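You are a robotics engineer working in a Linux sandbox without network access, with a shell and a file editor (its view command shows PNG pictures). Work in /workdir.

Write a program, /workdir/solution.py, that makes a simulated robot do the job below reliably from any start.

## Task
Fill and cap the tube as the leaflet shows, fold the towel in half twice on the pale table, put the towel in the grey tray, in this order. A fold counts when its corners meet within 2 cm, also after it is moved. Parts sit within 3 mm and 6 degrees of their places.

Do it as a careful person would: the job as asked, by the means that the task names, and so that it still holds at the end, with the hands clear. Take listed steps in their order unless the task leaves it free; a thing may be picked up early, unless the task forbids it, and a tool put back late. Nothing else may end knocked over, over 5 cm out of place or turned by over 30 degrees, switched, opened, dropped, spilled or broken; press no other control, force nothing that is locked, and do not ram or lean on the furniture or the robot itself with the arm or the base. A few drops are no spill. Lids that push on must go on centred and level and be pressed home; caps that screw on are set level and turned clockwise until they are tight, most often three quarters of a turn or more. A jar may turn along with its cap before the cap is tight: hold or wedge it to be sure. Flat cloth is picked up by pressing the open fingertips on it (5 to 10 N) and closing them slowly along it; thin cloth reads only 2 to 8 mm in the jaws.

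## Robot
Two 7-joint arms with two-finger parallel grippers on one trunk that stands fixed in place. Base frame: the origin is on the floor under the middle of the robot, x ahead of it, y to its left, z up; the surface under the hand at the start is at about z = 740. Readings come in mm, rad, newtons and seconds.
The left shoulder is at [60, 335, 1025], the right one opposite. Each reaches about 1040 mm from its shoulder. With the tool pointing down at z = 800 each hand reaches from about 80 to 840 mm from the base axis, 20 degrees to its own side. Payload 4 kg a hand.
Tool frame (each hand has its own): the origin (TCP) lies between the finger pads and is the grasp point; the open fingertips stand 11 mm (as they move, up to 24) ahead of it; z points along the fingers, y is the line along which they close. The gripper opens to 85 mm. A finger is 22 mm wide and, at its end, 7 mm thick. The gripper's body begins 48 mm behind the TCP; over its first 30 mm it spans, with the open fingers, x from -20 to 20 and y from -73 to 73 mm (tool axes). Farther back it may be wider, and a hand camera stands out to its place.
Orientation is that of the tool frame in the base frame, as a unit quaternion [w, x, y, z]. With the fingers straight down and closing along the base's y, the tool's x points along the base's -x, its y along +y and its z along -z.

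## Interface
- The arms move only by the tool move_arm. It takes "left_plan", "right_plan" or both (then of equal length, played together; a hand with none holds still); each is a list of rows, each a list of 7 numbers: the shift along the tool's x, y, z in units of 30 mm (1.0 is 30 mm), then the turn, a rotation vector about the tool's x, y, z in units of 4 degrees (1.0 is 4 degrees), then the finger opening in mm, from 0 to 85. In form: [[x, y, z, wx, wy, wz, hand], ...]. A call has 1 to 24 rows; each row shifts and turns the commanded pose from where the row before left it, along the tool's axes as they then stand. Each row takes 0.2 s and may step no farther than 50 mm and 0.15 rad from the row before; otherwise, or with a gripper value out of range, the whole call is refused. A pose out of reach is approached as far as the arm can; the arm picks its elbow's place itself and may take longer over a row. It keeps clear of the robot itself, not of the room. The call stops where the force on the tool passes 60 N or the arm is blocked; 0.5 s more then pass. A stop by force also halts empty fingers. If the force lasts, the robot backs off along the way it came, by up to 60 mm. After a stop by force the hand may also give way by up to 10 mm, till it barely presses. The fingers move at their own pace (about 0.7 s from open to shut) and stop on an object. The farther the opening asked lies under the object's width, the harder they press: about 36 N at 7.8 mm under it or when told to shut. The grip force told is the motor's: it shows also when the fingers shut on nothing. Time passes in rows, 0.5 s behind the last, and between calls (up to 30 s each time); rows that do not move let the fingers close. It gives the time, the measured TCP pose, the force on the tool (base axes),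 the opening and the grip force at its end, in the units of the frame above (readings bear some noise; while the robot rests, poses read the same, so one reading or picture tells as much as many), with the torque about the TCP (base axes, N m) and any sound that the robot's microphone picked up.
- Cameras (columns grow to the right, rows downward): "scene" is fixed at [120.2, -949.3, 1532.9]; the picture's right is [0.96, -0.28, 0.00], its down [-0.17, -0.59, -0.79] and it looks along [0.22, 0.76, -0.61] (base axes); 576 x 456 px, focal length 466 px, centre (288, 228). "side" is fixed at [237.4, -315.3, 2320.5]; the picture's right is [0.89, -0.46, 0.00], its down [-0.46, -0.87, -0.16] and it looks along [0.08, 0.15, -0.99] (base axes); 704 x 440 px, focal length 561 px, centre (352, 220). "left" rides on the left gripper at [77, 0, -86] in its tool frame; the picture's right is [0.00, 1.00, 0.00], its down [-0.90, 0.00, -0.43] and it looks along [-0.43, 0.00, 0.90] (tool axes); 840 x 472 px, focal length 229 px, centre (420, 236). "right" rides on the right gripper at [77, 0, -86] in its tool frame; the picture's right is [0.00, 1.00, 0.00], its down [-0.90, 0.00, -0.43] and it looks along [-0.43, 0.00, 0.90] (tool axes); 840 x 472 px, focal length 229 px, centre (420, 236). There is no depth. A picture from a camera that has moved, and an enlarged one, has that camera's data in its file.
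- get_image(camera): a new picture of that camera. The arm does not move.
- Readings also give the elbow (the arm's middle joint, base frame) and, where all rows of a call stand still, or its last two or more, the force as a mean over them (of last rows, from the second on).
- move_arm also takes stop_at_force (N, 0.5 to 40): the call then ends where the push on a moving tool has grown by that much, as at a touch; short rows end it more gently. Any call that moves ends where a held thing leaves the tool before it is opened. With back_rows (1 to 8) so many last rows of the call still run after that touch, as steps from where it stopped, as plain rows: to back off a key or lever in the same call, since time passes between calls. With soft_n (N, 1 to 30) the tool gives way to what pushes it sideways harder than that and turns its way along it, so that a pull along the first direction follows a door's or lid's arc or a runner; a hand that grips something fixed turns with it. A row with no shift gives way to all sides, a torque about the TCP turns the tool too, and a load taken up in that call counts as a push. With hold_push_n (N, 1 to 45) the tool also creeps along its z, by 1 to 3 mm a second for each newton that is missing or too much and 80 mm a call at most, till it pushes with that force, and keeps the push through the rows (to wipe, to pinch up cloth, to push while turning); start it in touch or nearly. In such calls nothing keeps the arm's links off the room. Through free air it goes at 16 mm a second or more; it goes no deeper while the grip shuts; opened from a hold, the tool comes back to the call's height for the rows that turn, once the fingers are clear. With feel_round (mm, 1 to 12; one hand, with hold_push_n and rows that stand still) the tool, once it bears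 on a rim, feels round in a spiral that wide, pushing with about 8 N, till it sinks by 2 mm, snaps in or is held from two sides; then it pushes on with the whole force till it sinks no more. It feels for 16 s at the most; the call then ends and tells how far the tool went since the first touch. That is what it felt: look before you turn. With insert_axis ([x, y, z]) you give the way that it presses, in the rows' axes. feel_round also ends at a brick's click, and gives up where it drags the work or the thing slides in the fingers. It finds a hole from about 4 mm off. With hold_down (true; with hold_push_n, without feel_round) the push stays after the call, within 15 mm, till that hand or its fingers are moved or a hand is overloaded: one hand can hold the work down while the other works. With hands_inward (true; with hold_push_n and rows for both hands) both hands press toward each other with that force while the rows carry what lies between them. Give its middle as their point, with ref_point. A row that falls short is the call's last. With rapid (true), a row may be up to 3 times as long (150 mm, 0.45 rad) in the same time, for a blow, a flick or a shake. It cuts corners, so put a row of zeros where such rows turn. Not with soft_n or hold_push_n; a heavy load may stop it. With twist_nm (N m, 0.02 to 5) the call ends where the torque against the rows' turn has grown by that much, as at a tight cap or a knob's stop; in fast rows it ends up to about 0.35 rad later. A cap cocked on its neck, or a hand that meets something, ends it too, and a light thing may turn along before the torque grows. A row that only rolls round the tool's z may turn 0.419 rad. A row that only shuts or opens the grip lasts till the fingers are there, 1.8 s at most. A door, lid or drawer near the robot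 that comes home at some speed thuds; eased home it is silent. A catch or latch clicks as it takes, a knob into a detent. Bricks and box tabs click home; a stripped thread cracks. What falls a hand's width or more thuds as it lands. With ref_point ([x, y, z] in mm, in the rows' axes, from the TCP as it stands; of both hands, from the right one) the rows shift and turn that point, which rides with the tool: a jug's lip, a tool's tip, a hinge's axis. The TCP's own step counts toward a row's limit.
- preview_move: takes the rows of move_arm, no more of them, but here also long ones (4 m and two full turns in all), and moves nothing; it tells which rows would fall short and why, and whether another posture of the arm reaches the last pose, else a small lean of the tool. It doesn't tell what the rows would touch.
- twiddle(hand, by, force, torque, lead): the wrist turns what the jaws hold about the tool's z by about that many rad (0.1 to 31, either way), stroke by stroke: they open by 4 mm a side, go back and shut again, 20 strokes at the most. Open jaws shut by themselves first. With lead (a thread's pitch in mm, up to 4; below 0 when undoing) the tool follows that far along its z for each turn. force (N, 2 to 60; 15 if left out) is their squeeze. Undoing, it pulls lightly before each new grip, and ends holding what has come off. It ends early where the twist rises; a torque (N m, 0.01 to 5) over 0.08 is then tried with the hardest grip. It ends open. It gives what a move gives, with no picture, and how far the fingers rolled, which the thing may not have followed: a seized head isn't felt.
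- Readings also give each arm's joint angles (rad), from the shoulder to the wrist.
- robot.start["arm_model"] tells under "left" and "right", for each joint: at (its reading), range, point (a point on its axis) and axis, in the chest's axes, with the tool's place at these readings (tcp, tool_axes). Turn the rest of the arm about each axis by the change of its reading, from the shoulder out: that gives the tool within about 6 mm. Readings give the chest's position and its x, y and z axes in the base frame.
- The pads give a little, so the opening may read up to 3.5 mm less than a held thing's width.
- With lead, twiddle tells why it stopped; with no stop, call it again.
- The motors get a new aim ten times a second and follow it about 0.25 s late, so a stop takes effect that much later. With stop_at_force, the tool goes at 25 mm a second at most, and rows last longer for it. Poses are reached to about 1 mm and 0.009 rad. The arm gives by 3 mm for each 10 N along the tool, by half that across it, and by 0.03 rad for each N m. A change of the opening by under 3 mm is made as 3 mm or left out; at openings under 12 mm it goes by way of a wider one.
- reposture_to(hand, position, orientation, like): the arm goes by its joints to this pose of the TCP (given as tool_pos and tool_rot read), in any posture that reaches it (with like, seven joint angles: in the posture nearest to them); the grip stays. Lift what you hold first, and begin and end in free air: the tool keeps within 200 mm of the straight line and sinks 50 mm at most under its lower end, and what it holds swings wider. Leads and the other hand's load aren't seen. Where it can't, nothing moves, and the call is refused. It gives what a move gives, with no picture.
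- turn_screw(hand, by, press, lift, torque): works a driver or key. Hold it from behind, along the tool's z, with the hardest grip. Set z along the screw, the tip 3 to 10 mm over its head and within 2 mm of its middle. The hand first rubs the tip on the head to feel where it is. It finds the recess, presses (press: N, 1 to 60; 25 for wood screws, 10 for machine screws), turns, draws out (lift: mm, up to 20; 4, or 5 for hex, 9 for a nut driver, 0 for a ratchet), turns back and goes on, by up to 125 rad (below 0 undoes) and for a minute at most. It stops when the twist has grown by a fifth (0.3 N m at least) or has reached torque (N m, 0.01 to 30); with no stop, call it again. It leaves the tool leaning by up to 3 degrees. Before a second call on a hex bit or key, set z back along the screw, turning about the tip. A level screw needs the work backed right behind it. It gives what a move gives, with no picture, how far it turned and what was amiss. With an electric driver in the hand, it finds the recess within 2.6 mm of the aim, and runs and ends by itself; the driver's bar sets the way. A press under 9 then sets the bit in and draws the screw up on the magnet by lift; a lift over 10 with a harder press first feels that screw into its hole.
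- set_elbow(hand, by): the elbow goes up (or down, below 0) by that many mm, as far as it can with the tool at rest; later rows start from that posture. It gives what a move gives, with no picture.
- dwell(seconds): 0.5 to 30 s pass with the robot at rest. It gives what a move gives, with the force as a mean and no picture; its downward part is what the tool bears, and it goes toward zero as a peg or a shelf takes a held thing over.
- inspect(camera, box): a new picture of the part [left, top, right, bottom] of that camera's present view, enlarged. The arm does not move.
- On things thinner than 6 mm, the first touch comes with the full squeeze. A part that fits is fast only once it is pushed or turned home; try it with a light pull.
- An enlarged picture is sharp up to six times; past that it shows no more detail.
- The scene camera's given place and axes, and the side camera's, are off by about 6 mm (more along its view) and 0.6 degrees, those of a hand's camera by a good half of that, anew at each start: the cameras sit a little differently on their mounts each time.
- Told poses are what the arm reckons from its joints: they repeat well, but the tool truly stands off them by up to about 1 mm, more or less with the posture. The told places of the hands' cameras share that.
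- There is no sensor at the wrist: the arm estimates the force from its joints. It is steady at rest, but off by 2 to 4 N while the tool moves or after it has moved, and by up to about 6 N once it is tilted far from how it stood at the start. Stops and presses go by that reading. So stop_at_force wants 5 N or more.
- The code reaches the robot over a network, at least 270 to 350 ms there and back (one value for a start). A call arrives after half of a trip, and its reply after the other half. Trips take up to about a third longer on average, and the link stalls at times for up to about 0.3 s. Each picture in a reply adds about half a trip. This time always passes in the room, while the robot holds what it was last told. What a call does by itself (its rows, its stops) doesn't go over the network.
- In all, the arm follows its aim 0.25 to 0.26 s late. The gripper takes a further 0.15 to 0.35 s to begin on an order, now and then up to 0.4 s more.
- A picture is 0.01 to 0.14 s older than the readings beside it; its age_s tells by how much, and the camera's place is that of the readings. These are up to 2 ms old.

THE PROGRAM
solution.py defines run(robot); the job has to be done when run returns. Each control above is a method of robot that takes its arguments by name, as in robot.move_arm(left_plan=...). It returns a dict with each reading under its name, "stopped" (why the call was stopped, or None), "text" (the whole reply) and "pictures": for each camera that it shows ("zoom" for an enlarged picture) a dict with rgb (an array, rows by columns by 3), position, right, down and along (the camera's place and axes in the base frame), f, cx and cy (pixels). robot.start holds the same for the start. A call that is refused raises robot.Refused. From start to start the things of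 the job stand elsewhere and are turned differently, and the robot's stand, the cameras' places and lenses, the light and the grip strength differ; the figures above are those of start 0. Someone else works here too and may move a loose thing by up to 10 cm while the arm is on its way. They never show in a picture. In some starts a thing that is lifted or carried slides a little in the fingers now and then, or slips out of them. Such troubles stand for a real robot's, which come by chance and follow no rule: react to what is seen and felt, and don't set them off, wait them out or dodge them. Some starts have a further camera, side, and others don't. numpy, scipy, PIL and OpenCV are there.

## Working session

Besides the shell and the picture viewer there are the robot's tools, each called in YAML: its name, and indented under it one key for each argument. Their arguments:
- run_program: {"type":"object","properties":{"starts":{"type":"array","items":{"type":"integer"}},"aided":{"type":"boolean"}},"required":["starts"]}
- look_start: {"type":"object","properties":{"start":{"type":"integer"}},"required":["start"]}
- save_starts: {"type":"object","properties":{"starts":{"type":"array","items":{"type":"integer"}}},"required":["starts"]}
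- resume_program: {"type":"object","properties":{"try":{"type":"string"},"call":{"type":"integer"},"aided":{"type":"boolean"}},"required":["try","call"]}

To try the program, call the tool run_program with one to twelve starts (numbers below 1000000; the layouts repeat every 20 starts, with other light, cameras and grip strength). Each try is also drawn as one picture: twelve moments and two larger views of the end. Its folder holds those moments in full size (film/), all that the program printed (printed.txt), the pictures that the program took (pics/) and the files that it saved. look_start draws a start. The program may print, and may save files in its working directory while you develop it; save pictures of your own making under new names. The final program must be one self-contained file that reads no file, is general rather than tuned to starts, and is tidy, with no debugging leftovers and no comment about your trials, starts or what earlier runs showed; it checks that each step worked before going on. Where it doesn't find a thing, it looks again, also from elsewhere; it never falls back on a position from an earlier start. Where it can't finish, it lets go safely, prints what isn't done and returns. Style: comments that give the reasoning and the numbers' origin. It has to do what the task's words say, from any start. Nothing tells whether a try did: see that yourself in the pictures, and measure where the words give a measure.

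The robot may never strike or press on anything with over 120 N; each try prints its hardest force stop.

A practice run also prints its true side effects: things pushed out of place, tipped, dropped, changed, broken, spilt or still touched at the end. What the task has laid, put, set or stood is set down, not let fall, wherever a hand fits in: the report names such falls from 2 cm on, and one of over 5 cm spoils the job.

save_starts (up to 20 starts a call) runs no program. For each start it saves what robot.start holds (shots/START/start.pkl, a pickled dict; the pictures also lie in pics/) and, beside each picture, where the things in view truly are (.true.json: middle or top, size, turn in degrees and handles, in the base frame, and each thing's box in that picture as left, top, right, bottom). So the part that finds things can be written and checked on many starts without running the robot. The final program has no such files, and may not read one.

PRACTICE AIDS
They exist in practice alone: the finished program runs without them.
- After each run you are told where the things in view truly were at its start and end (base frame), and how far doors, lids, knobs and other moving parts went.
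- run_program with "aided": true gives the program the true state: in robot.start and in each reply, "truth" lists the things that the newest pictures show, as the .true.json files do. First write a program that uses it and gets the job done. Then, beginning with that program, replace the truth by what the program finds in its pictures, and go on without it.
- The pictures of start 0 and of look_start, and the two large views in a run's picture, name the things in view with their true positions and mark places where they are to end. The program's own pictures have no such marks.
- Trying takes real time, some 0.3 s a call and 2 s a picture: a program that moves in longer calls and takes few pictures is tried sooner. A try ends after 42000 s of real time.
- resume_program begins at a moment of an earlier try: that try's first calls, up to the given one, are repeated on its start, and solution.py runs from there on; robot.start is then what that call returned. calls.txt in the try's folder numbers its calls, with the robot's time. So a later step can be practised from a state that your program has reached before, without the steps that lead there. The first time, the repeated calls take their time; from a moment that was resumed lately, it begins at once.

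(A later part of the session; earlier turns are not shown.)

run_program:
  starts: [300,301,303,304,306,308,309,312,313,315,316,318]
  aided: false

```text
start 300: the program ran to its end; ended at 676 s after 347 calls; force stops 0; side effects: none; picture: runs/045_start300/film.png
truly, at the start (base frame, mm): clear tube middle [503.0, 201.0, 837.0], turned -99.0 degrees; practice shuttle middle [294.0, 255.0, 790.0], turned 95.0 degrees; practice shuttle middle [372.0, 285.0, 790.0], turned -165.0 degrees; practice shuttle middle [462.0, 306.0, 790.0], turned -138.0 degrees; practice shuttle middle [403.0, 163.0, 790.0], turned 95.0 degrees; pull cap middle [299.0, 153.0, 761.0], turned 95.0 degrees; towel middle [338.0, -124.0, 761.0], its own corners [[247.0, -118.0, 743.0], [323.0, -68.0, 743.0], [306.0, -39.0, 774.0], [440.0, -260.0, 754.0]], 25% lying open; pale table top [615.0, -125.0, 740.0], turned -90.0 degrees; grey tray top [419.0, -487.0, 744.0], turned 91.0 degrees; shuttle board middle [398.0, 213.0, 746.0], turned -85.0 degrees
truly, at the end (base frame, mm): clear tube middle [504.0, 200.0, 837.0], turned -99.0 degrees; practice shuttle middle [506.0, 199.0, 873.0], turned 93.0 degrees; practice shuttle middle [506.0, 199.0, 847.0], turned -165.0 degrees; practice shuttle middle [504.0, 200.0, 821.0], turned -132.0 degrees; practice shuttle middle [504.0, 200.0, 794.0], turned 87.0 degrees; pull cap middle [504.0, 200.0, 932.0], turned 96.0 degrees; towel middle [424.0, -492.0, 756.0], its own corners [[323.0, -428.0, 752.0], [312.0, -423.0, 755.0], [314.0, -440.0, 766.0], [316.0, -436.0, 747.0]], 28% lying open; pale table top [615.0, -125.0, 740.0], turned -90.0 degrees; grey tray top [419.0, -487.0, 744.0], turned 91.0 degrees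; grey tray middle [419.0, -487.0, 755.0], turned -89.0 degrees; shuttle board middle [399.0, 212.0, 746.0], turned -85.0 degrees; red t-shirt middle [667.0, -694.0, 772.0], its own corners (two of the hem, then the upper outer ends) [[746.0, -689.0, 741.0], [674.0, -698.0, 741.0], [618.0, -596.0, 741.0], [722.0, -771.0, 741.0]], the middle of its top edge [584.0, -672.0, 745.0], 21% lying open
Folded once, the corners 12 mm apart.
Folded twice, the corners 18 mm apart.
The tube is filled and capped. The towel lies folded in the tray, its corners within 17 mm.

start 301: the program ran to its end; ended at 273 s after 197 calls; force stops 0; side effects: none; picture: runs/045_start301/film.png
truly, at the start (base frame, mm): clear tube middle [470.0, 105.0, 835.0], turned -22.0 degrees; practice shuttle middle [287.0, 327.0, 790.0], turned -119.0 degrees; practice shuttle middle [401.0, 281.0, 790.0], turned 83.0 degrees; practice shuttle middle [498.0, 331.0, 787.0], turned -146.0 degrees; practice shuttle middle [388.0, 180.0, 790.0], turned 83.0 degrees; pull cap middle [285.0, 192.0, 761.0], turned 83.0 degrees; towel middle [370.0, -163.0, 762.0], its own corners [[273.0, -147.0, 744.0], [350.0, -103.0, 744.0], [354.0, -79.0, 764.0], [448.0, -314.0, 751.0]], 27% lying open; pale table top [615.0, -125.0, 740.0], turned -90.0 degrees; grey tray top [384.0, -503.0, 744.0], turned 90.0 degrees; shuttle board middle [394.0, 230.0, 746.0], turned -97.0 degrees
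truly, at the end (base frame, mm): clear tube middle [482.0, 168.0, 837.0], turned -23.0 degrees; practice shuttle middle [484.0, 168.0, 873.0], turned -118.0 degrees; practice shuttle middle [482.0, 168.0, 821.0], turned 89.0 degrees; practice shuttle middle [482.0, 168.0, 847.0], turned -141.0 degrees; practice shuttle middle [482.0, 168.0, 794.0], turned 92.0 degrees; pull cap middle [482.0, 168.0, 932.0], turned 92.0 degrees; towel middle [370.0, -163.0, 762.0], its own corners [[273.0, -147.0, 744.0], [350.0, -103.0, 744.0], [354.0, -79.0, 764.0], [448.0, -314.0, 751.0]], 27% lying open; pale table top [615.0, -125.0, 740.0], turned -90.0 degrees; grey tray top [384.0, -503.0, 744.0], turned 90.0 degrees; grey tray middle [384.0, -503.0, 755.0], turned -90.0 degrees; shuttle board middle [394.0, 229.0, 746.0], turned -97.0 degrees; red t-shirt middle [667.0, -694.0, 772.0], its own corners (two of the hem, then the upper outer ends) [[746.0, -690.0, 741.0], [674.0, -698.0, 741.0], [618.0, -596.0, 741.0], [722.0, -771.0, 741.0]], the middle of its top edge [583.0, -672.0, 745.0], 21% lying open
The tube is filled and capped. Not done: folding the towel and laying it in the tray (the tray was not found).

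start 303: the program ran to its end; ended at 555 s after 306 calls; force stops 0; side effects: none; picture: runs/045_start303/film.png
truly, at the start (base frame, mm): clear tube middle [545.0, 127.0, 837.0], turned -50.0 degrees; practice shuttle middle [357.0, 282.0, 790.0], turned 83.0 degrees; practice shuttle middle [486.0, 328.0, 787.0], turned -88.0 degrees; practice shuttle middle [556.0, 256.0, 790.0], turned 83.0 degrees; practice shuttle middle [443.0, 168.0, 790.0], turned 83.0 degrees; pull cap middle [340.0, 181.0, 761.0], turned 83.0 degrees; towel middle [452.0, -79.0, 762.0], its own corners [[365.0, -63.0, 743.0], [446.0, -25.0, 744.0], [437.0, 15.0, 770.0], [530.0, -229.0, 764.0]], 26% lying open; pale table top [665.0, -125.0, 740.0], turned -90.0 degrees; grey tray top [427.0, -510.0, 744.0], turned 88.0 degrees; shuttle board middle [450.0, 217.0, 746.0], turned -97.0 degrees; grey tray middle [427.0, -510.0, 755.0], turned -92.0 degrees
truly, at the end (base frame, mm): clear tube middle [543.0, 127.0, 837.0], turned -49.0 degrees; practice shuttle middle [545.0, 127.0, 873.0], turned 83.0 degrees; practice shuttle middle [544.0, 128.0, 847.0], turned -96.0 degrees; practice shuttle middle [544.0, 127.0, 821.0], turned 83.0 degrees; practice shuttle middle [544.0, 127.0, 794.0], turned 96.0 degrees; pull cap middle [543.0, 127.0, 932.0], turned 89.0 degrees; towel middle [419.0, -514.0, 756.0], its own corners [[319.0, -438.0, 752.0], [313.0, -444.0, 757.0], [316.0, -449.0, 765.0], [313.0, -448.0, 747.0]], 27% lying open; pale table top [665.0, -125.0, 740.0], turned -90.0 degrees; grey tray top [427.0, -510.0, 744.0], turned 88.0 degrees; grey tray middle [427.0, -510.0, 755.0], turned -92.0 degrees; shuttle board middle [450.0, 217.0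, 746.0], turned -97.0 degrees
Folded once, the corners 17 mm apart.
Folded twice, the corners 13 mm apart.
The tube is filled and capped. The towel lies folded in the tray, its corners within 12 mm.

start 304: the program ran to its end; ended at 537 s after 312 calls; force stops 0; side effects: none; picture: runs/045_start304/film.png
truly, at the start (base frame, mm): clear tube middle [510.0, 173.0, 837.0], turned -162.0 degrees; practice shuttle middle [295.0, 333.0, 787.0], turned 179.0 degrees; practice shuttle middle [404.0, 297.0, 790.0], turned 107.0 degrees; practice shuttle middle [497.0, 322.0, 790.0], turned -8.0 degrees; practice shuttle middle [425.0, 112.0, 787.0], turned -83.0 degrees; pull cap middle [321.0, 158.0, 761.0], turned -168.0 degrees; towel middle [412.0, -179.0, 761.0], its own corners [[317.0, -177.0, 743.0], [386.0, -122.0, 743.0], [408.0, -80.0, 747.0], [518.0, -307.0, 750.0]], 29% lying open; pale table top [615.0, -125.0, 740.0], turned -90.0 degrees; grey tray top [403.0, -485.0, 744.0], turned 100.0 degrees; shuttle board middle [416.0, 229.0, 746.0], turned -86.0 degrees; grey tray middle [403.0, -485.0, 755.0], turned -80.0 degrees
truly, at the end (base frame, mm): clear tube middle [512.0, 173.0, 837.0], turned -162.0 degrees; practice shuttle middle [514.0, 172.0, 874.0], turned 178.0 degrees; practice shuttle middle [513.0, 173.0, 847.0], turned 109.0 degrees; practice shuttle middle [511.0, 173.0, 821.0], turned -4.0 degrees; practice shuttle middle [512.0, 173.0, 794.0], turned -80.0 degrees; pull cap middle [512.0, 173.0, 932.0], turned -171.0 degrees; towel middle [402.0, -490.0, 756.0], its own corners [[297.0, -431.0, 753.0], [284.0, -441.0, 754.0], [286.0, -450.0, 762.0], [286.0, -446.0, 747.0]], 27% lying open;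 pale table top [615.0, -125.0, 740.0], turned -90.0 degrees; grey tray top [403.0, -485.0, 744.0], turned 100.0 degrees; grey tray middle [403.0, -485.0, 755.0], turned -80.0 degrees; shuttle board middle [416.0, 229.0, 746.0], turned -86.0 degrees; red t-shirt middle [667.0, -694.0, 772.0], its own corners (two of the hem, then the upper outer ends) [[746.0, -689.0, 741.0], [674.0, -698.0, 741.0], [618.0, -596.0, 741.0], [722.0, -771.0, 741.0]], the middle of its top edge [584.0, -672.0, 745.0], 21% lying open
Folded once, the corners 16 mm apart.
Folded twice, the corners 12 mm apart.
The tube is filled and capped. The towel lies folded in the tray, its corners within 18 mm.

start 306: the program ran to its end; ended at 1322 s after 659 calls; force stops 0; side effects: none; picture: runs/045_start306/film.png
truly, at the start (base frame, mm): clear tube middle [522.0, 144.0, 837.0], turned -93.0 degrees; practice shuttle middle [317.0, 314.0, 788.0], turned 152.0 degrees; practice shuttle middle [423.0, 250.0, 790.0], turned 87.0 degrees; practice shuttle middle [532.0, 275.0, 790.0], turned 66.0 degrees; practice shuttle middle [404.0, 134.0, 790.0], turned 173.0 degrees; pull cap middle [315.0, 195.0, 761.0], turned 5.0 degrees; towel middle [463.0, -125.0, 760.0], its own corners [[371.0, -124.0, 743.0], [436.0, -69.0, 744.0], [433.0, -36.0, 748.0], [591.0, -232.0, 748.0]], 27% lying open; pale table top [615.0, -125.0, 740.0], turned -90.0 degrees; grey tray top [380.0, -478.0, 744.0], turned 91.0 degrees; shuttle board middle [421.0, 198.0, 746.0], turned -93.0 degrees; tube leaflet middle [780.0, -75.0, 873.0], turned -107.0 degrees
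truly, at the end (base frame, mm): clear tube middle [523.0, 143.0, 837.0], turned -92.0 degrees; practice shuttle middle [524.0, 141.0, 873.0], turned 151.0 degrees; practice shuttle middle [523.0, 141.0, 847.0], turned 83.0 degrees; practice shuttle middle [523.0, 143.0, 821.0], turned 70.0 degrees; practice shuttle middle [523.0, 143.0, 794.0], turned 168.0 degrees; pull cap middle [523.0, 143.0, 932.0], turned 14.0 degrees; towel middle [375.0, -479.0, 756.0], its own corners [[263.0, -419.0, 753.0], [266.0, -415.0, 757.0], [267.0, -431.0, 765.0], [260.0, -425.0, 747.0]], 27% lying open; pale table top [615.0, -125.0, 740.0], turned -90.0 degrees; grey tray top [380.0, -478.0, 744.0], turned 91.0 degrees; grey tray middle [380.0, -478.0, 755.0], turned -89.0 degrees; shuttle board middle [421.0, 198.0, 746.0], turned -93.0 degrees
Folded once, the corners 11 mm apart.
Folding the towel anew: the corners lie 21 mm apart.
Folded once, the corners 19 mm apart.
Folding the towel anew: the corners lie 28 mm apart.
Folded once, the corners 14 mm apart.
Folding the towel anew: the corners lie 33 mm apart.
Folded once, the corners 12 mm apart.
Folded twice, the corners 16 mm apart.
The tube is filled and capped. The towel lies folded in the tray, its corners within 16 mm.

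start 308: the program ran to its end; ended at 9 s after 6 calls; force stops 0; side effects: none; picture: runs/045_start308/film.png
truly, at the start (base frame, mm): clear tube middle [563.0, 223.0, 837.0], turned -89.0 degrees; practice shuttle middle [357.0, 321.0, 790.0], turned 91.0 degrees; practice shuttle middle [457.0, 323.0, 790.0], turned 91.0 degrees; practice shuttle middle [556.0, 364.0, 790.0], turned 9.0 degrees; practice shuttle middle [464.0, 182.0, 790.0], turned 164.0 degrees; pull cap middle [355.0, 219.0, 761.0], turned 91.0 degrees; towel middle [429.0, -22.0, 761.0], its own corners [[334.0, -24.0, 743.0], [400.0, 33.0, 744.0], [399.0, 66.0, 747.0], [550.0, -137.0, 758.0]], 27% lying open; pale table top [665.0, -75.0, 740.0], turned -90.0 degrees; grey tray top [424.0, -439.0, 744.0], turned 94.0 degrees; shuttle board middle [458.0, 271.0, 746.0], turned -89.0 degrees; tube leaflet middle [774.0, -102.0, 873.0], turned -103.0 degrees
truly, at the end (base frame, mm): clear tube middle [563.0, 223.0, 837.0], turned -89.0 degrees; practice shuttle middle [357.0, 321.0, 790.0], turned 91.0 degrees; practice shuttle middle [457.0, 323.0, 790.0], turned 91.0 degrees; practice shuttle middle [556.0, 364.0, 790.0], turned 9.0 degrees; practice shuttle middle [464.0, 182.0, 790.0], turned 164.0 degrees; pull cap middle [355.0, 219.0, 761.0], turned 91.0 degrees; towel middle [429.0, -22.0, 761.0], its own corners [[334.0, -24.0, 743.0], [400.0, 33.0, 744.0], [399.0, 66.0, 747.0], [550.0, -137.0, 758.0]], 27% lying open; pale table top [665.0, -75.0, 740.0], turned -90.0 degrees; grey tray top [424.0, -439.0, 744.0], turned 94.0 degrees; shuttle board middle [458.0, 271.0, 746.0], turned -89.0 degrees; grey tray middle [424.0, -439.0, 755.0],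 turned -86.0 degrees
Not done: filling and capping the tube (the left hand was stopped on its way). The towel comes after that and was left as it lay.

start 309: the program ran to its end; ended at 707 s after 358 calls; force stops 0; side effects: none; picture: runs/045_start309/film.png
truly, at the start (base frame, mm): clear tube middle [529.0, 202.0, 837.0], turned -103.0 degrees; practice shuttle middle [352.0, 346.0, 790.0], turned 77.0 degrees; practice shuttle middle [450.0, 325.0, 790.0], turned 77.0 degrees; practice shuttle middle [547.0, 334.0, 790.0], turned -145.0 degrees; practice shuttle middle [428.0, 180.0, 790.0], turned 64.0 degrees; pull cap middle [326.0, 248.0, 761.0], turned 77.0 degrees; towel middle [472.0, -61.0, 761.0], its own corners [[376.0, -45.0, 743.0], [455.0, -1.0, 743.0], [454.0, 26.0, 757.0], [566.0, -194.0, 747.0]], 27% lying open; pale table top [665.0, -75.0, 740.0], turned -90.0 degrees; grey tray top [475.0, -448.0, 744.0], turned 90.0 degrees; shuttle board middle [439.0, 274.0, 746.0], turned -103.0 degrees; tube leaflet middle [763.0, -56.0, 873.0], turned -99.0 degrees
truly, at the end (base frame, mm): clear tube middle [528.0, 200.0, 837.0], turned -103.0 degrees; practice shuttle middle [529.0, 200.0, 873.0], turned 78.0 degrees; practice shuttle middle [530.0, 200.0, 847.0], turned 79.0 degrees; practice shuttle middle [528.0, 200.0, 821.0], turned -143.0 degrees; practice shuttle middle [528.0, 200.0, 794.0], turned 78.0 degrees; pull cap middle [528.0, 200.0, 932.0], turned 72.0 degrees; towel middle [477.0, -453.0, 756.0], its own corners [[368.0, -397.0, 747.0], [371.0, -397.0, 765.0], [373.0, -386.0, 758.0], [366.0, -388.0, 752.0]], 27% lying open; pale table top [665.0, -75.0, 740.0], turned -90.0 degrees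; grey tray top [475.0, -448.0, 744.0], turned 90.0 degrees; grey tray middle [475.0, -448.0, 755.0], turned -90.0 degrees; shuttle board middle [439.0, 274.0, 746.0], turned -103.0 degrees; red t-shirt middle [717.0, -644.0, 772.0], its own corners (two of the hem, then the upper outer ends) [[796.0, -640.0, 741.0], [724.0, -648.0, 741.0], [668.0, -546.0, 741.0], [772.0, -721.0, 741.0]], the middle of its top edge [633.0, -622.0, 745.0], 21% lying open
Folded once, the corners 15 mm apart.
Folded twice, the corners 9 mm apart.
The tube is filled and capped. The towel lies folded in the tray, its corners within 3 mm.

start 312: the program ran to its end; ended at 1884 s after 857 calls; force stops 0; side effects: none; picture: runs/045_start312/film.png
truly, at the start (base frame, mm): clear tube middle [497.0, 153.0, 837.0], turned -76.0 degrees; practice shuttle middle [300.0, 273.0, 790.0], turned 90.0 degrees; practice shuttle middle [400.0, 274.0, 790.0], turned 90.0 degrees; practice shuttle middle [488.0, 336.0, 787.0], turned -53.0 degrees; practice shuttle middle [401.0, 172.0, 790.0], turned 90.0 degrees; pull cap middle [304.0, 153.0, 761.0], turned 102.0 degrees; towel middle [332.0, -116.0, 761.0], its own corners [[241.0, -95.0, 743.0], [325.0, -60.0, 744.0], [322.0, -26.0, 777.0], [414.0, -272.0, 755.0]], 27% lying open; pale table top [615.0, -125.0, 740.0], turned -90.0 degrees; grey tray top [390.0, -526.0, 744.0], turned 88.0 degrees; shuttle board middle [400.0, 222.0, 746.0], turned -90.0 degrees
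truly, at the end (base frame, mm): clear tube middle [498.0, 153.0, 837.0], turned -75.0 degrees; practice shuttle middle [499.0, 153.0, 873.0], turned 84.0 degrees; practice shuttle middle [497.0, 153.0, 821.0], turned 91.0 degrees; practice shuttle middle [498.0, 153.0, 847.0], turned -55.0 degrees; practice shuttle middle [497.0, 153.0, 794.0], turned 104.0 degrees; pull cap middle [498.0, 153.0, 932.0], turned 105.0 degrees; towel middle [390.0, -528.0, 755.0], its own corners [[286.0, -468.0, 747.0], [287.0, -473.0, 764.0], [287.0, -456.0, 756.0], [280.0, -461.0, 753.0]], 27% lying open; pale table top [615.0, -125.0, 740.0], turned -90.0 degrees; grey tray top [390.0, -526.0, 744.0], turned 88.0 degrees; grey tray middle [390.0, -526.0, 755.0], turned -92.0 degrees; shuttle board middle [400.0, 221.0, 746.0], turned -90.0 degrees; red t-shirt middle [667.0, -694.0, 772.0], its own corners (two of the hem, then the upper outer ends) [[746.0, -690.0, 741.0], [674.0, -698.0, 741.0], [618.0, -596.0, 741.0], [722.0, -771.0, 741.0]], the middle of its top edge [583.0, -672.0, 745.0], 21% lying open
Folded once, the corners 18 mm apart.
Folded twice, the corners 17 mm apart.
Folding the towel anew: the corners lie 19 mm apart.
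Folded once, the corners 19 mm apart.
Folded twice, the corners 13 mm apart.
The tube is filled and capped. The towel lies folded in the tray, its corners within 16 mm.

start 313: the program ran to its end; ended at 1582 s after 712 calls; force stops 0; side effects: none; picture: runs/045_start313/film.png
truly, at the start (base frame, mm): clear tube middle [543.0, 263.0, 837.0], turned -83.0 degrees; practice shuttle middle [328.0, 338.0, 790.0], turned 97.0 degrees; practice shuttle middle [435.0, 385.0, 790.0], turned -38.0 degrees; practice shuttle middle [527.0, 363.0, 790.0], turned 97.0 degrees; practice shuttle middle [440.0, 250.0, 790.0], turned 97.0 degrees; pull cap middle [337.0, 237.0, 761.0], turned 97.0 degrees; towel middle [461.0, -49.0, 761.0], its own corners [[365.0, -53.0, 743.0], [430.0, 7.0, 743.0], [431.0, 34.0, 746.0], [588.0, -160.0, 752.0]], 27% lying open; pale table top [665.0, -75.0, 740.0], turned -90.0 degrees; grey tray top [424.0, -471.0, 744.0], turned 86.0 degrees; shuttle board middle [434.0, 299.0, 746.0], turned -83.0 degrees
truly, at the end (base frame, mm): clear tube middle [543.0, 262.0, 837.0], turned -83.0 degrees; practice shuttle middle [544.0, 260.0, 873.0], turned 96.0 degrees; practice shuttle middle [542.0, 261.0, 847.0], turned -34.0 degrees; practice shuttle middle [542.0, 263.0, 794.0], turned 84.0 degrees; practice shuttle middle [542.0, 263.0, 821.0], turned 98.0 degrees; pull cap middle [543.0, 262.0, 932.0], turned 100.0 degrees; towel middle [422.0, -469.0, 757.0], its own corners [[314.0, -407.0, 747.0], [314.0, -420.0, 765.0], [313.0, -403.0, 758.0], [311.0, -408.0, 753.0]], 26% lying open; pale table top [665.0, -75.0, 740.0], turned -90.0 degrees; grey tray top [424.0, -471.0, 744.0], turned 86.0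 degrees; grey tray middle [424.0, -471.0, 755.0], turned -94.0 degrees; shuttle board middle [434.0, 299.0, 746.0], turned -83.0 degrees
Folded once, the corners 11 mm apart.
Folded twice, the corners 19 mm apart.
Folding the towel anew: the corners lie 22 mm apart.
Folded once, the corners 1 mm apart.
Folded twice, the corners 17 mm apart.
The tube is filled and capped. The towel lies folded in the tray, its corners within 18 mm.

start 315: the program ran to its end; ended at 2635 s after 1109 calls; force stops 0; side effects: none; picture: runs/045_start315/film.png
truly, at the start (base frame, mm): clear tube middle [523.0, 136.0, 837.0], turned -134.0 degrees; practice shuttle middle [301.0, 292.0, 790.0], turned -48.0 degrees; practice shuttle middle [426.0, 293.0, 790.0], turned 4.0 degrees; practice shuttle middle [519.0, 253.0, 790.0], turned 90.0 degrees; practice shuttle middle [420.0, 150.0, 790.0], turned 90.0 degrees; pull cap middle [316.0, 149.0, 761.0], turned 90.0 degrees; towel middle [431.0, -96.0, 762.0], its own corners [[343.0, -96.0, 743.0], [416.0, -44.0, 743.0], [402.0, -17.0, 779.0], [520.0, -237.0, 747.0]], 26% lying open; pale table top [615.0, -125.0, 740.0], turned -90.0 degrees; grey tray top [411.0, -484.0, 744.0], turned 83.0 degrees; shuttle board middle [420.0, 200.0, 746.0], turned -90.0 degrees
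truly, at the end (base frame, mm): clear tube middle [524.0, 135.0, 837.0], turned -134.0 degrees; practice shuttle middle [525.0, 136.0, 873.0], turned -48.0 degrees; practice shuttle middle [524.0, 136.0, 847.0], turned -1.0 degrees; practice shuttle middle [524.0, 135.0, 821.0], turned 93.0 degrees; practice shuttle middle [524.0, 135.0, 794.0], turned 82.0 degrees; pull cap middle [524.0, 135.0, 932.0], turned 92.0 degrees; towel middle [451.0, -243.0, 761.0], its own corners [[543.0, -304.0, 790.0], [517.0, -314.0, 743.0], [465.0, -55.0, 743.0], [423.0, -46.0, 749.0]], 25% lying open; pale table top [615.0, -125.0, 740.0], turned -90.0 degrees; grey tray top [411.0, -484.0, 744.0], turned 83.0 degrees; grey tray middle [411.0, -484.0, 755.0], turned -97.0 degrees; shuttle board middle [420.0, 200.0, 746.0], turned -90.0 degrees; tube leaflet middle [734.0, -19.0, 873.0], turned -86.0 degrees; red t-shirt middle [667.0, -694.0, 772.0], its own corners (two of the hem, then the upper outer ends) [[746.0, -689.0, 741.0], [674.0, -698.0, 741.0], [618.0, -596.0, 741.0], [722.0, -771.0, 741.0]], the middle of its top edge [584.0, -672.0, 745.0], 21% lying open
Spreading the towel anew: a pose was out of reach.
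Folded once, the corners 20 mm apart.
Folding the towel anew: stopped in row 12 (left hand): the arm was blocked (upper arm on something outside); the commanded pose is now the measured one.
Folding the towel anew: the corners lie 20 mm apart.
The tube is filled and capped. Not done: folding the towel and laying it in the tray (the time ran out).

start 316: the program ran to its end; ended at 1573 s after 707 calls; force stops 0; side effects: none; picture: runs/045_start316/film.png
truly, at the start (base frame, mm): clear tube middle [504.0, 127.0, 837.0], turned -93.0 degrees; practice shuttle middle [306.0, 275.0, 790.0], turned 110.0 degrees; practice shuttle middle [427.0, 295.0, 787.0], turned -74.0 degrees; practice shuttle middle [522.0, 268.0, 790.0], turned 29.0 degrees; practice shuttle middle [419.0, 128.0, 790.0], turned -179.0 degrees; pull cap middle [292.0, 149.0, 761.0], turned -106.0 degrees; towel middle [424.0, -147.0, 761.0], its own corners [[330.0, -134.0, 743.0], [404.0, -87.0, 743.0], [406.0, -62.0, 760.0], [520.0, -284.0, 745.0]], 27% lying open; pale table top [615.0, -125.0, 740.0], turned -90.0 degrees; grey tray top [381.0, -509.0, 744.0], turned 94.0 degrees; shuttle board middle [403.0, 182.0, 746.0], turned -93.0 degrees; grey tray middle [381.0, -509.0, 755.0], turned -86.0 degrees; tube leaflet middle [763.0, -55.0, 873.0], turned -85.0 degrees
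truly, at the end (base frame, mm): clear tube middle [505.0, 127.0, 837.0], turned -92.0 degrees; practice shuttle middle [507.0, 126.0, 873.0], turned 111.0 degrees; practice shuttle middle [506.0, 127.0, 847.0], turned -73.0 degrees; practice shuttle middle [506.0, 126.0, 821.0], turned 41.0 degrees; practice shuttle middle [506.0, 126.0, 794.0], turned -171.0 degrees; pull cap middle [505.0, 127.0, 932.0], turned -109.0 degrees; towel middle [376.0, -510.0, 756.0], its own corners [[259.0, -452.0, 753.0], [264.0, -452.0, 758.0], [267.0, -464.0, 769.0], [259.0, -462.0, 747.0]], 27% lying open; pale table top [615.0, -125.0, 740.0], turned -90.0 degrees; grey tray top [381.0, -509.0, 744.0], turned 94.0 degrees; grey tray middle [381.0, -509.0, 755.0], turned -86.0 degrees; shuttle board middle [403.0, 182.0, 746.0], turned -93.0 degrees
Folding the towel anew: the lower hem did not land flat.
Folded once, the corners 19 mm apart.
Folded twice, the corners 14 mm apart.
The tube is filled and capped. The towel lies folded in the tray, its corners within 15 mm.

start 318: the program ran to its end; ended at 1397 s after 612 calls; force stops 0; side effects: none; picture: runs/045_start318/film.png
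truly, at the start (base frame, mm): clear tube middle [522.0, 161.0, 837.0], turned -90.0 degrees; practice shuttle middle [318.0, 263.0, 790.0], turned 90.0 degrees; practice shuttle middle [419.0, 300.0, 790.0], turned 54.0 degrees; practice shuttle middle [531.0, 282.0, 790.0], turned -88.0 degrees; practice shuttle middle [428.0, 141.0, 790.0], turned -61.0 degrees; pull cap middle [314.0, 161.0, 761.0], turned 90.0 degrees; towel middle [389.0, -69.0, 762.0], its own corners [[306.0, -56.0, 743.0], [373.0, -11.0, 743.0], [371.0, 20.0, 767.0], [490.0, -209.0, 751.0]], 26% lying open; pale table top [615.0, -125.0, 740.0], turned -90.0 degrees; grey tray top [401.0, -498.0, 744.0], turned 88.0 degrees; shuttle board middle [418.0, 211.0, 746.0], turned -90.0 degrees
truly, at the end (base frame, mm): clear tube middle [522.0, 160.0, 837.0], turned -90.0 degrees; practice shuttle middle [525.0, 158.0, 873.0], turned 87.0 degrees; practice shuttle middle [523.0, 159.0, 847.0], turned 50.0 degrees; practice shuttle middle [522.0, 160.0, 821.0], turned -81.0 degrees; practice shuttle middle [522.0, 160.0, 794.0], turned -51.0 degrees; pull cap middle [522.0, 160.0, 932.0], turned 93.0 degrees; towel middle [399.0, -501.0, 756.0], its own corners [[295.0, -444.0, 772.0], [289.0, -437.0, 747.0], [294.0, -430.0, 752.0], [295.0, -430.0, 759.0]], 27% lying open; pale table top [615.0, -125.0, 740.0], turned -90.0 degrees; grey tray top [401.0, -498.0, 744.0], turned 88.0 degrees; grey tray middle [401.0, -498.0, 755.0], turned -92.0 degrees; shuttle board middle [418.0, 211.0, 746.0], turned -90.0 degrees; red t-shirt middle [667.0, -694.0, 772.0], its own corners (two of the hem, then the upper outer ends) [[746.0, -690.0, 741.0], [674.0, -698.0, 741.0], [618.0, -596.0, 741.0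], [722.0, -771.0, 741.0]], the middle of its top edge [583.0, -672.0, 745.0], 21% lying open
Folded once, the corners 16 mm apart.
Folded twice, the corners 18 mm apart.
The tube is filled and capped. The towel lies folded in the tray, its corners within 17 mm.
```

```bash
cd /workdir; cat runs/045_start308/calls.txt | cut -c1-400; ls runs/045_start308 runs/045_start308/pics; tail -22 runs/045_start301/calls.txt | cut -c1-200; ls runs/045_start301/pics | tail -8
```

```text
1 2.5 s move_arm
2 2.9 s get_image
3 4.7 s move_arm
4 5.9 s set_elbow
5 6.3 s get_image
6 8.9 s move_arm
runs/045_start308:
calls.txt
film
film.png
pics
printed.txt
solution.py

runs/045_start308/pics:
000_left.json
000_left.png
000_right.json
000_right.png
000_scene.json
000_scene.png
000_side.json
000_side.png
002_left.json
002_left.png
006_left.json
006_left.png
176 241.1 s move_arm
177 242.7 s move_arm
178 244.3 s move_arm
179 246.0 s move_arm
180 247.5 s move_arm
181 249.1 s move_arm
182 250.2 s move_arm
183 252.0 s move_arm
184 254.6 s move_arm
185 256.2 s move_arm
186 258.7 s set_elbow
187 259.0 s get_image
188 261.2 s move_arm
189 261.6 s get_image
190 264.0 s move_arm
191 265.2 s set_elbow
192 265.5 s get_image
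193 267.5 s move_arm
194 268.9 s set_elbow
195 269.2 s get_image
196 272.1 s move_arm
197 273.2 s move_arm
219_right.json
219_right.png
221_right.json
221_right.png
224_right.json
224_right.png
228_right.json
228_right.png
```

```bash
cd /workdir && grep -n "blocked" runs/045_start*/calls.txt | cut -c1-300; grep -c "" runs/045_start*/calls.txt; head -5 runs/045_start315/calls.txt | cut -c1-300; ls dev
```

```text
runs/045_start300/calls.txt:347
runs/045_start301/calls.txt:197
runs/045_start303/calls.txt:306
runs/045_start304/calls.txt:312
runs/045_start306/calls.txt:659
runs/045_start308/calls.txt:6
runs/045_start309/calls.txt:358
runs/045_start312/calls.txt:857
runs/045_start313/calls.txt:712
runs/045_start315/calls.txt:1109
runs/045_start316/calls.txt:707
runs/045_start318/calls.txt:612
1 1.8 s move_arm
2 2.1 s get_image
3 4.3 s move_arm
4 7.0 s set_elbow
5 7.4 s get_image
armgap.py
armpath.py
base.py
base0.py
bites.py
build.sh
calls.py
cc.py
cloth0.py
crop.py
d_arms_v043.py
e2.py
e3.py
e4.py
e_tube_v036.py
fake.py
final.py
fold2tab.py
g_towel_017.py
g_towel_v031.py
g_towel_v032.py
g_towel_v036.py
g_towel_v037.py
g_towel_v038.py
g_towel_v042.py
g_towel_v043.py
g_towel_v044.py
joints.py
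jr.py
kin.py
lanes.py
layers.py
lg.sh
mkres.py
mont.py
pinchseq.py
pv.py
q1.py
q10.py
q11.py
q12.py
q13.py
q14.py
q15.py
q2.py
q3.py
q4.py
q5.py
q6.py
q7.py
q8.py
q9.py
res.py
showlog.py
solution_v045.py
t0.py
t1.py
tails17.py
tailstats.py
tv.py
undef.py
vis.py
x14.py
x15.py
x18.py
x19.py
x20.py
x21.py
x22.py
x32.py
x33.py
x34.py
x36.py
x37.py
x38.py
x41.py
x43.py
x44.py
xbase.py
```

```bash
cd /workdir && cat dev/mont.py | head -30; cat runs/045_start308/pics/006_left.json; cat runs/045_start308/pics/002_left.json; ls runs/045_start308/film; python dev/mont.py /tmp/m1.png 2 0.9 runs/045_start301/pics/219_right.png runs/045_start301/pics/221_right.png runs/045_start301/pics/224_right.png runs/045_start301/pics/228_right.png; for n in 219 221 224 228; do cat runs/045_start301/pics/${n}_right.json | tr -d '\n ' | cut -c1-300; echo; done; cat dev/tv.py
```

```text
import sys
from PIL import Image, ImageDraw
# usage: mont.py out cols scale files...
out,cols,scale=sys.argv[1],int(sys.argv[2]),float(sys.argv[3]); fs=sys.argv[4:]
ims=[]
for f in fs:
    rot=f.endswith('@'); f=f.rstrip('@')
    im=Image.open(f).convert('RGB')
    if rot: im=im.rotate(180)
    im=im.resize((int(im.width*scale),int(im.height*scale)),Image.LANCZOS)
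    ImageDraw.Draw(im).text((4,4),'/'.join(f.split('/')[-3:]).replace('/pics','').replace('.png',''),fill=(255,0,255),font_size=13); ims.append(im)
w=max(i.width for i in ims);h=max(i.height for i in ims)
M=Image.new('RGB',(w*cols,h*((len(ims)+cols-1)//cols)))
for j,im in enumerate(ims): M.paste(im,((j%cols)*w,(j//cols)*h))
M.save(out)
{"position": [446.3, 271.9, 1107.4], "right": [-0.1738, 0.9848, -0.0009], "down": [0.8899, 0.1574, 0.4283], "along": [0.4219, 0.0737, -0.9037], "f": 228.8, "cx": 420.0, "cy": 236.0, "age_s": 0.032}{"position": [439.8, 344.5, 1157.8], "right": [-0.0002, 1.0, 0.0002], "down": [0.9031, 0.0, 0.4296], "along": [0.4296, 0.0003, -0.9031], "f": 228.8, "cx": 420.0, "cy": 236.0, "age_s": 0.026}00_0s.png
01_0s.png
02_0s.png
03_6s.png
04_6s.png
05_6s.png
06_6s.png
07_6s.png
08_6s.png
09_9s.png
10_9s.png
11_9s.png
{"position":[357.1,-444.2,1156.0],"right":[0.3413,0.94,0.0026],"down":[0.8482,-0.3092,0.4301],"along":[0.405,-0.1446,-0.9028],"f":228.8,"cx":420.0,"cy":236.0,"age_s":0.026}

{"position":[356.9,-342.4,1155.2],"right":[0.3429,0.9393,-0.0066],"down":[0.8477,-0.3064,0.4332],"along":[0.4048,-0.1542,-0.9013],"f":228.8,"cx":420.0,"cy":236.0,"age_s":0.032}

{"position":[309.1,-474.9,1156.3],"right":[0.34,0.9404,0.001],"down":[0.8491,-0.3075,0.4294],"along":[0.4041,-0.1451,-0.9031],"f":228.8,"cx":420.0,"cy":236.0,"age_s":0.04}

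{"position":[356.9,-543.7,1156.7],"right":[0.3401,0.9404,0.001],"down":[0.8488,-0.3075,0.43],"along":[0.4047,-0.1454,-0.9028],"f":228.8,"cx":420.0,"cy":236.0,"age_s":0.04}

import sys,glob,pickle,json
exec(open('/workdir/src/a_geom.py').read()+open('/workdir/src/b_view.py').read()+open('/workdir/src/c_parts.py').read()+open('/workdir/src/d_arms.py').read()+open('/workdir/src/f_cloth.py').read())
def load(f):
    f=f.replace('.png','').replace('.pkl','')
    p=pickle.load(open(f+'.pkl','rb')); p['rgb']=cv2.imread(f+'.png')[...,::-1].copy(); return p
def draw(view,rings,k=2):
    im=cv2.resize(view.rgb,None,fx=k,fy=k,interpolation=cv2.INTER_CUBIC)
    for r in rings:
        if r.view is view:
            for u in view.pixels(r.points)*k: cv2.circle(im,(int(u[0]),int(u[1])),1,(255,0,255),-1)
    return im
```

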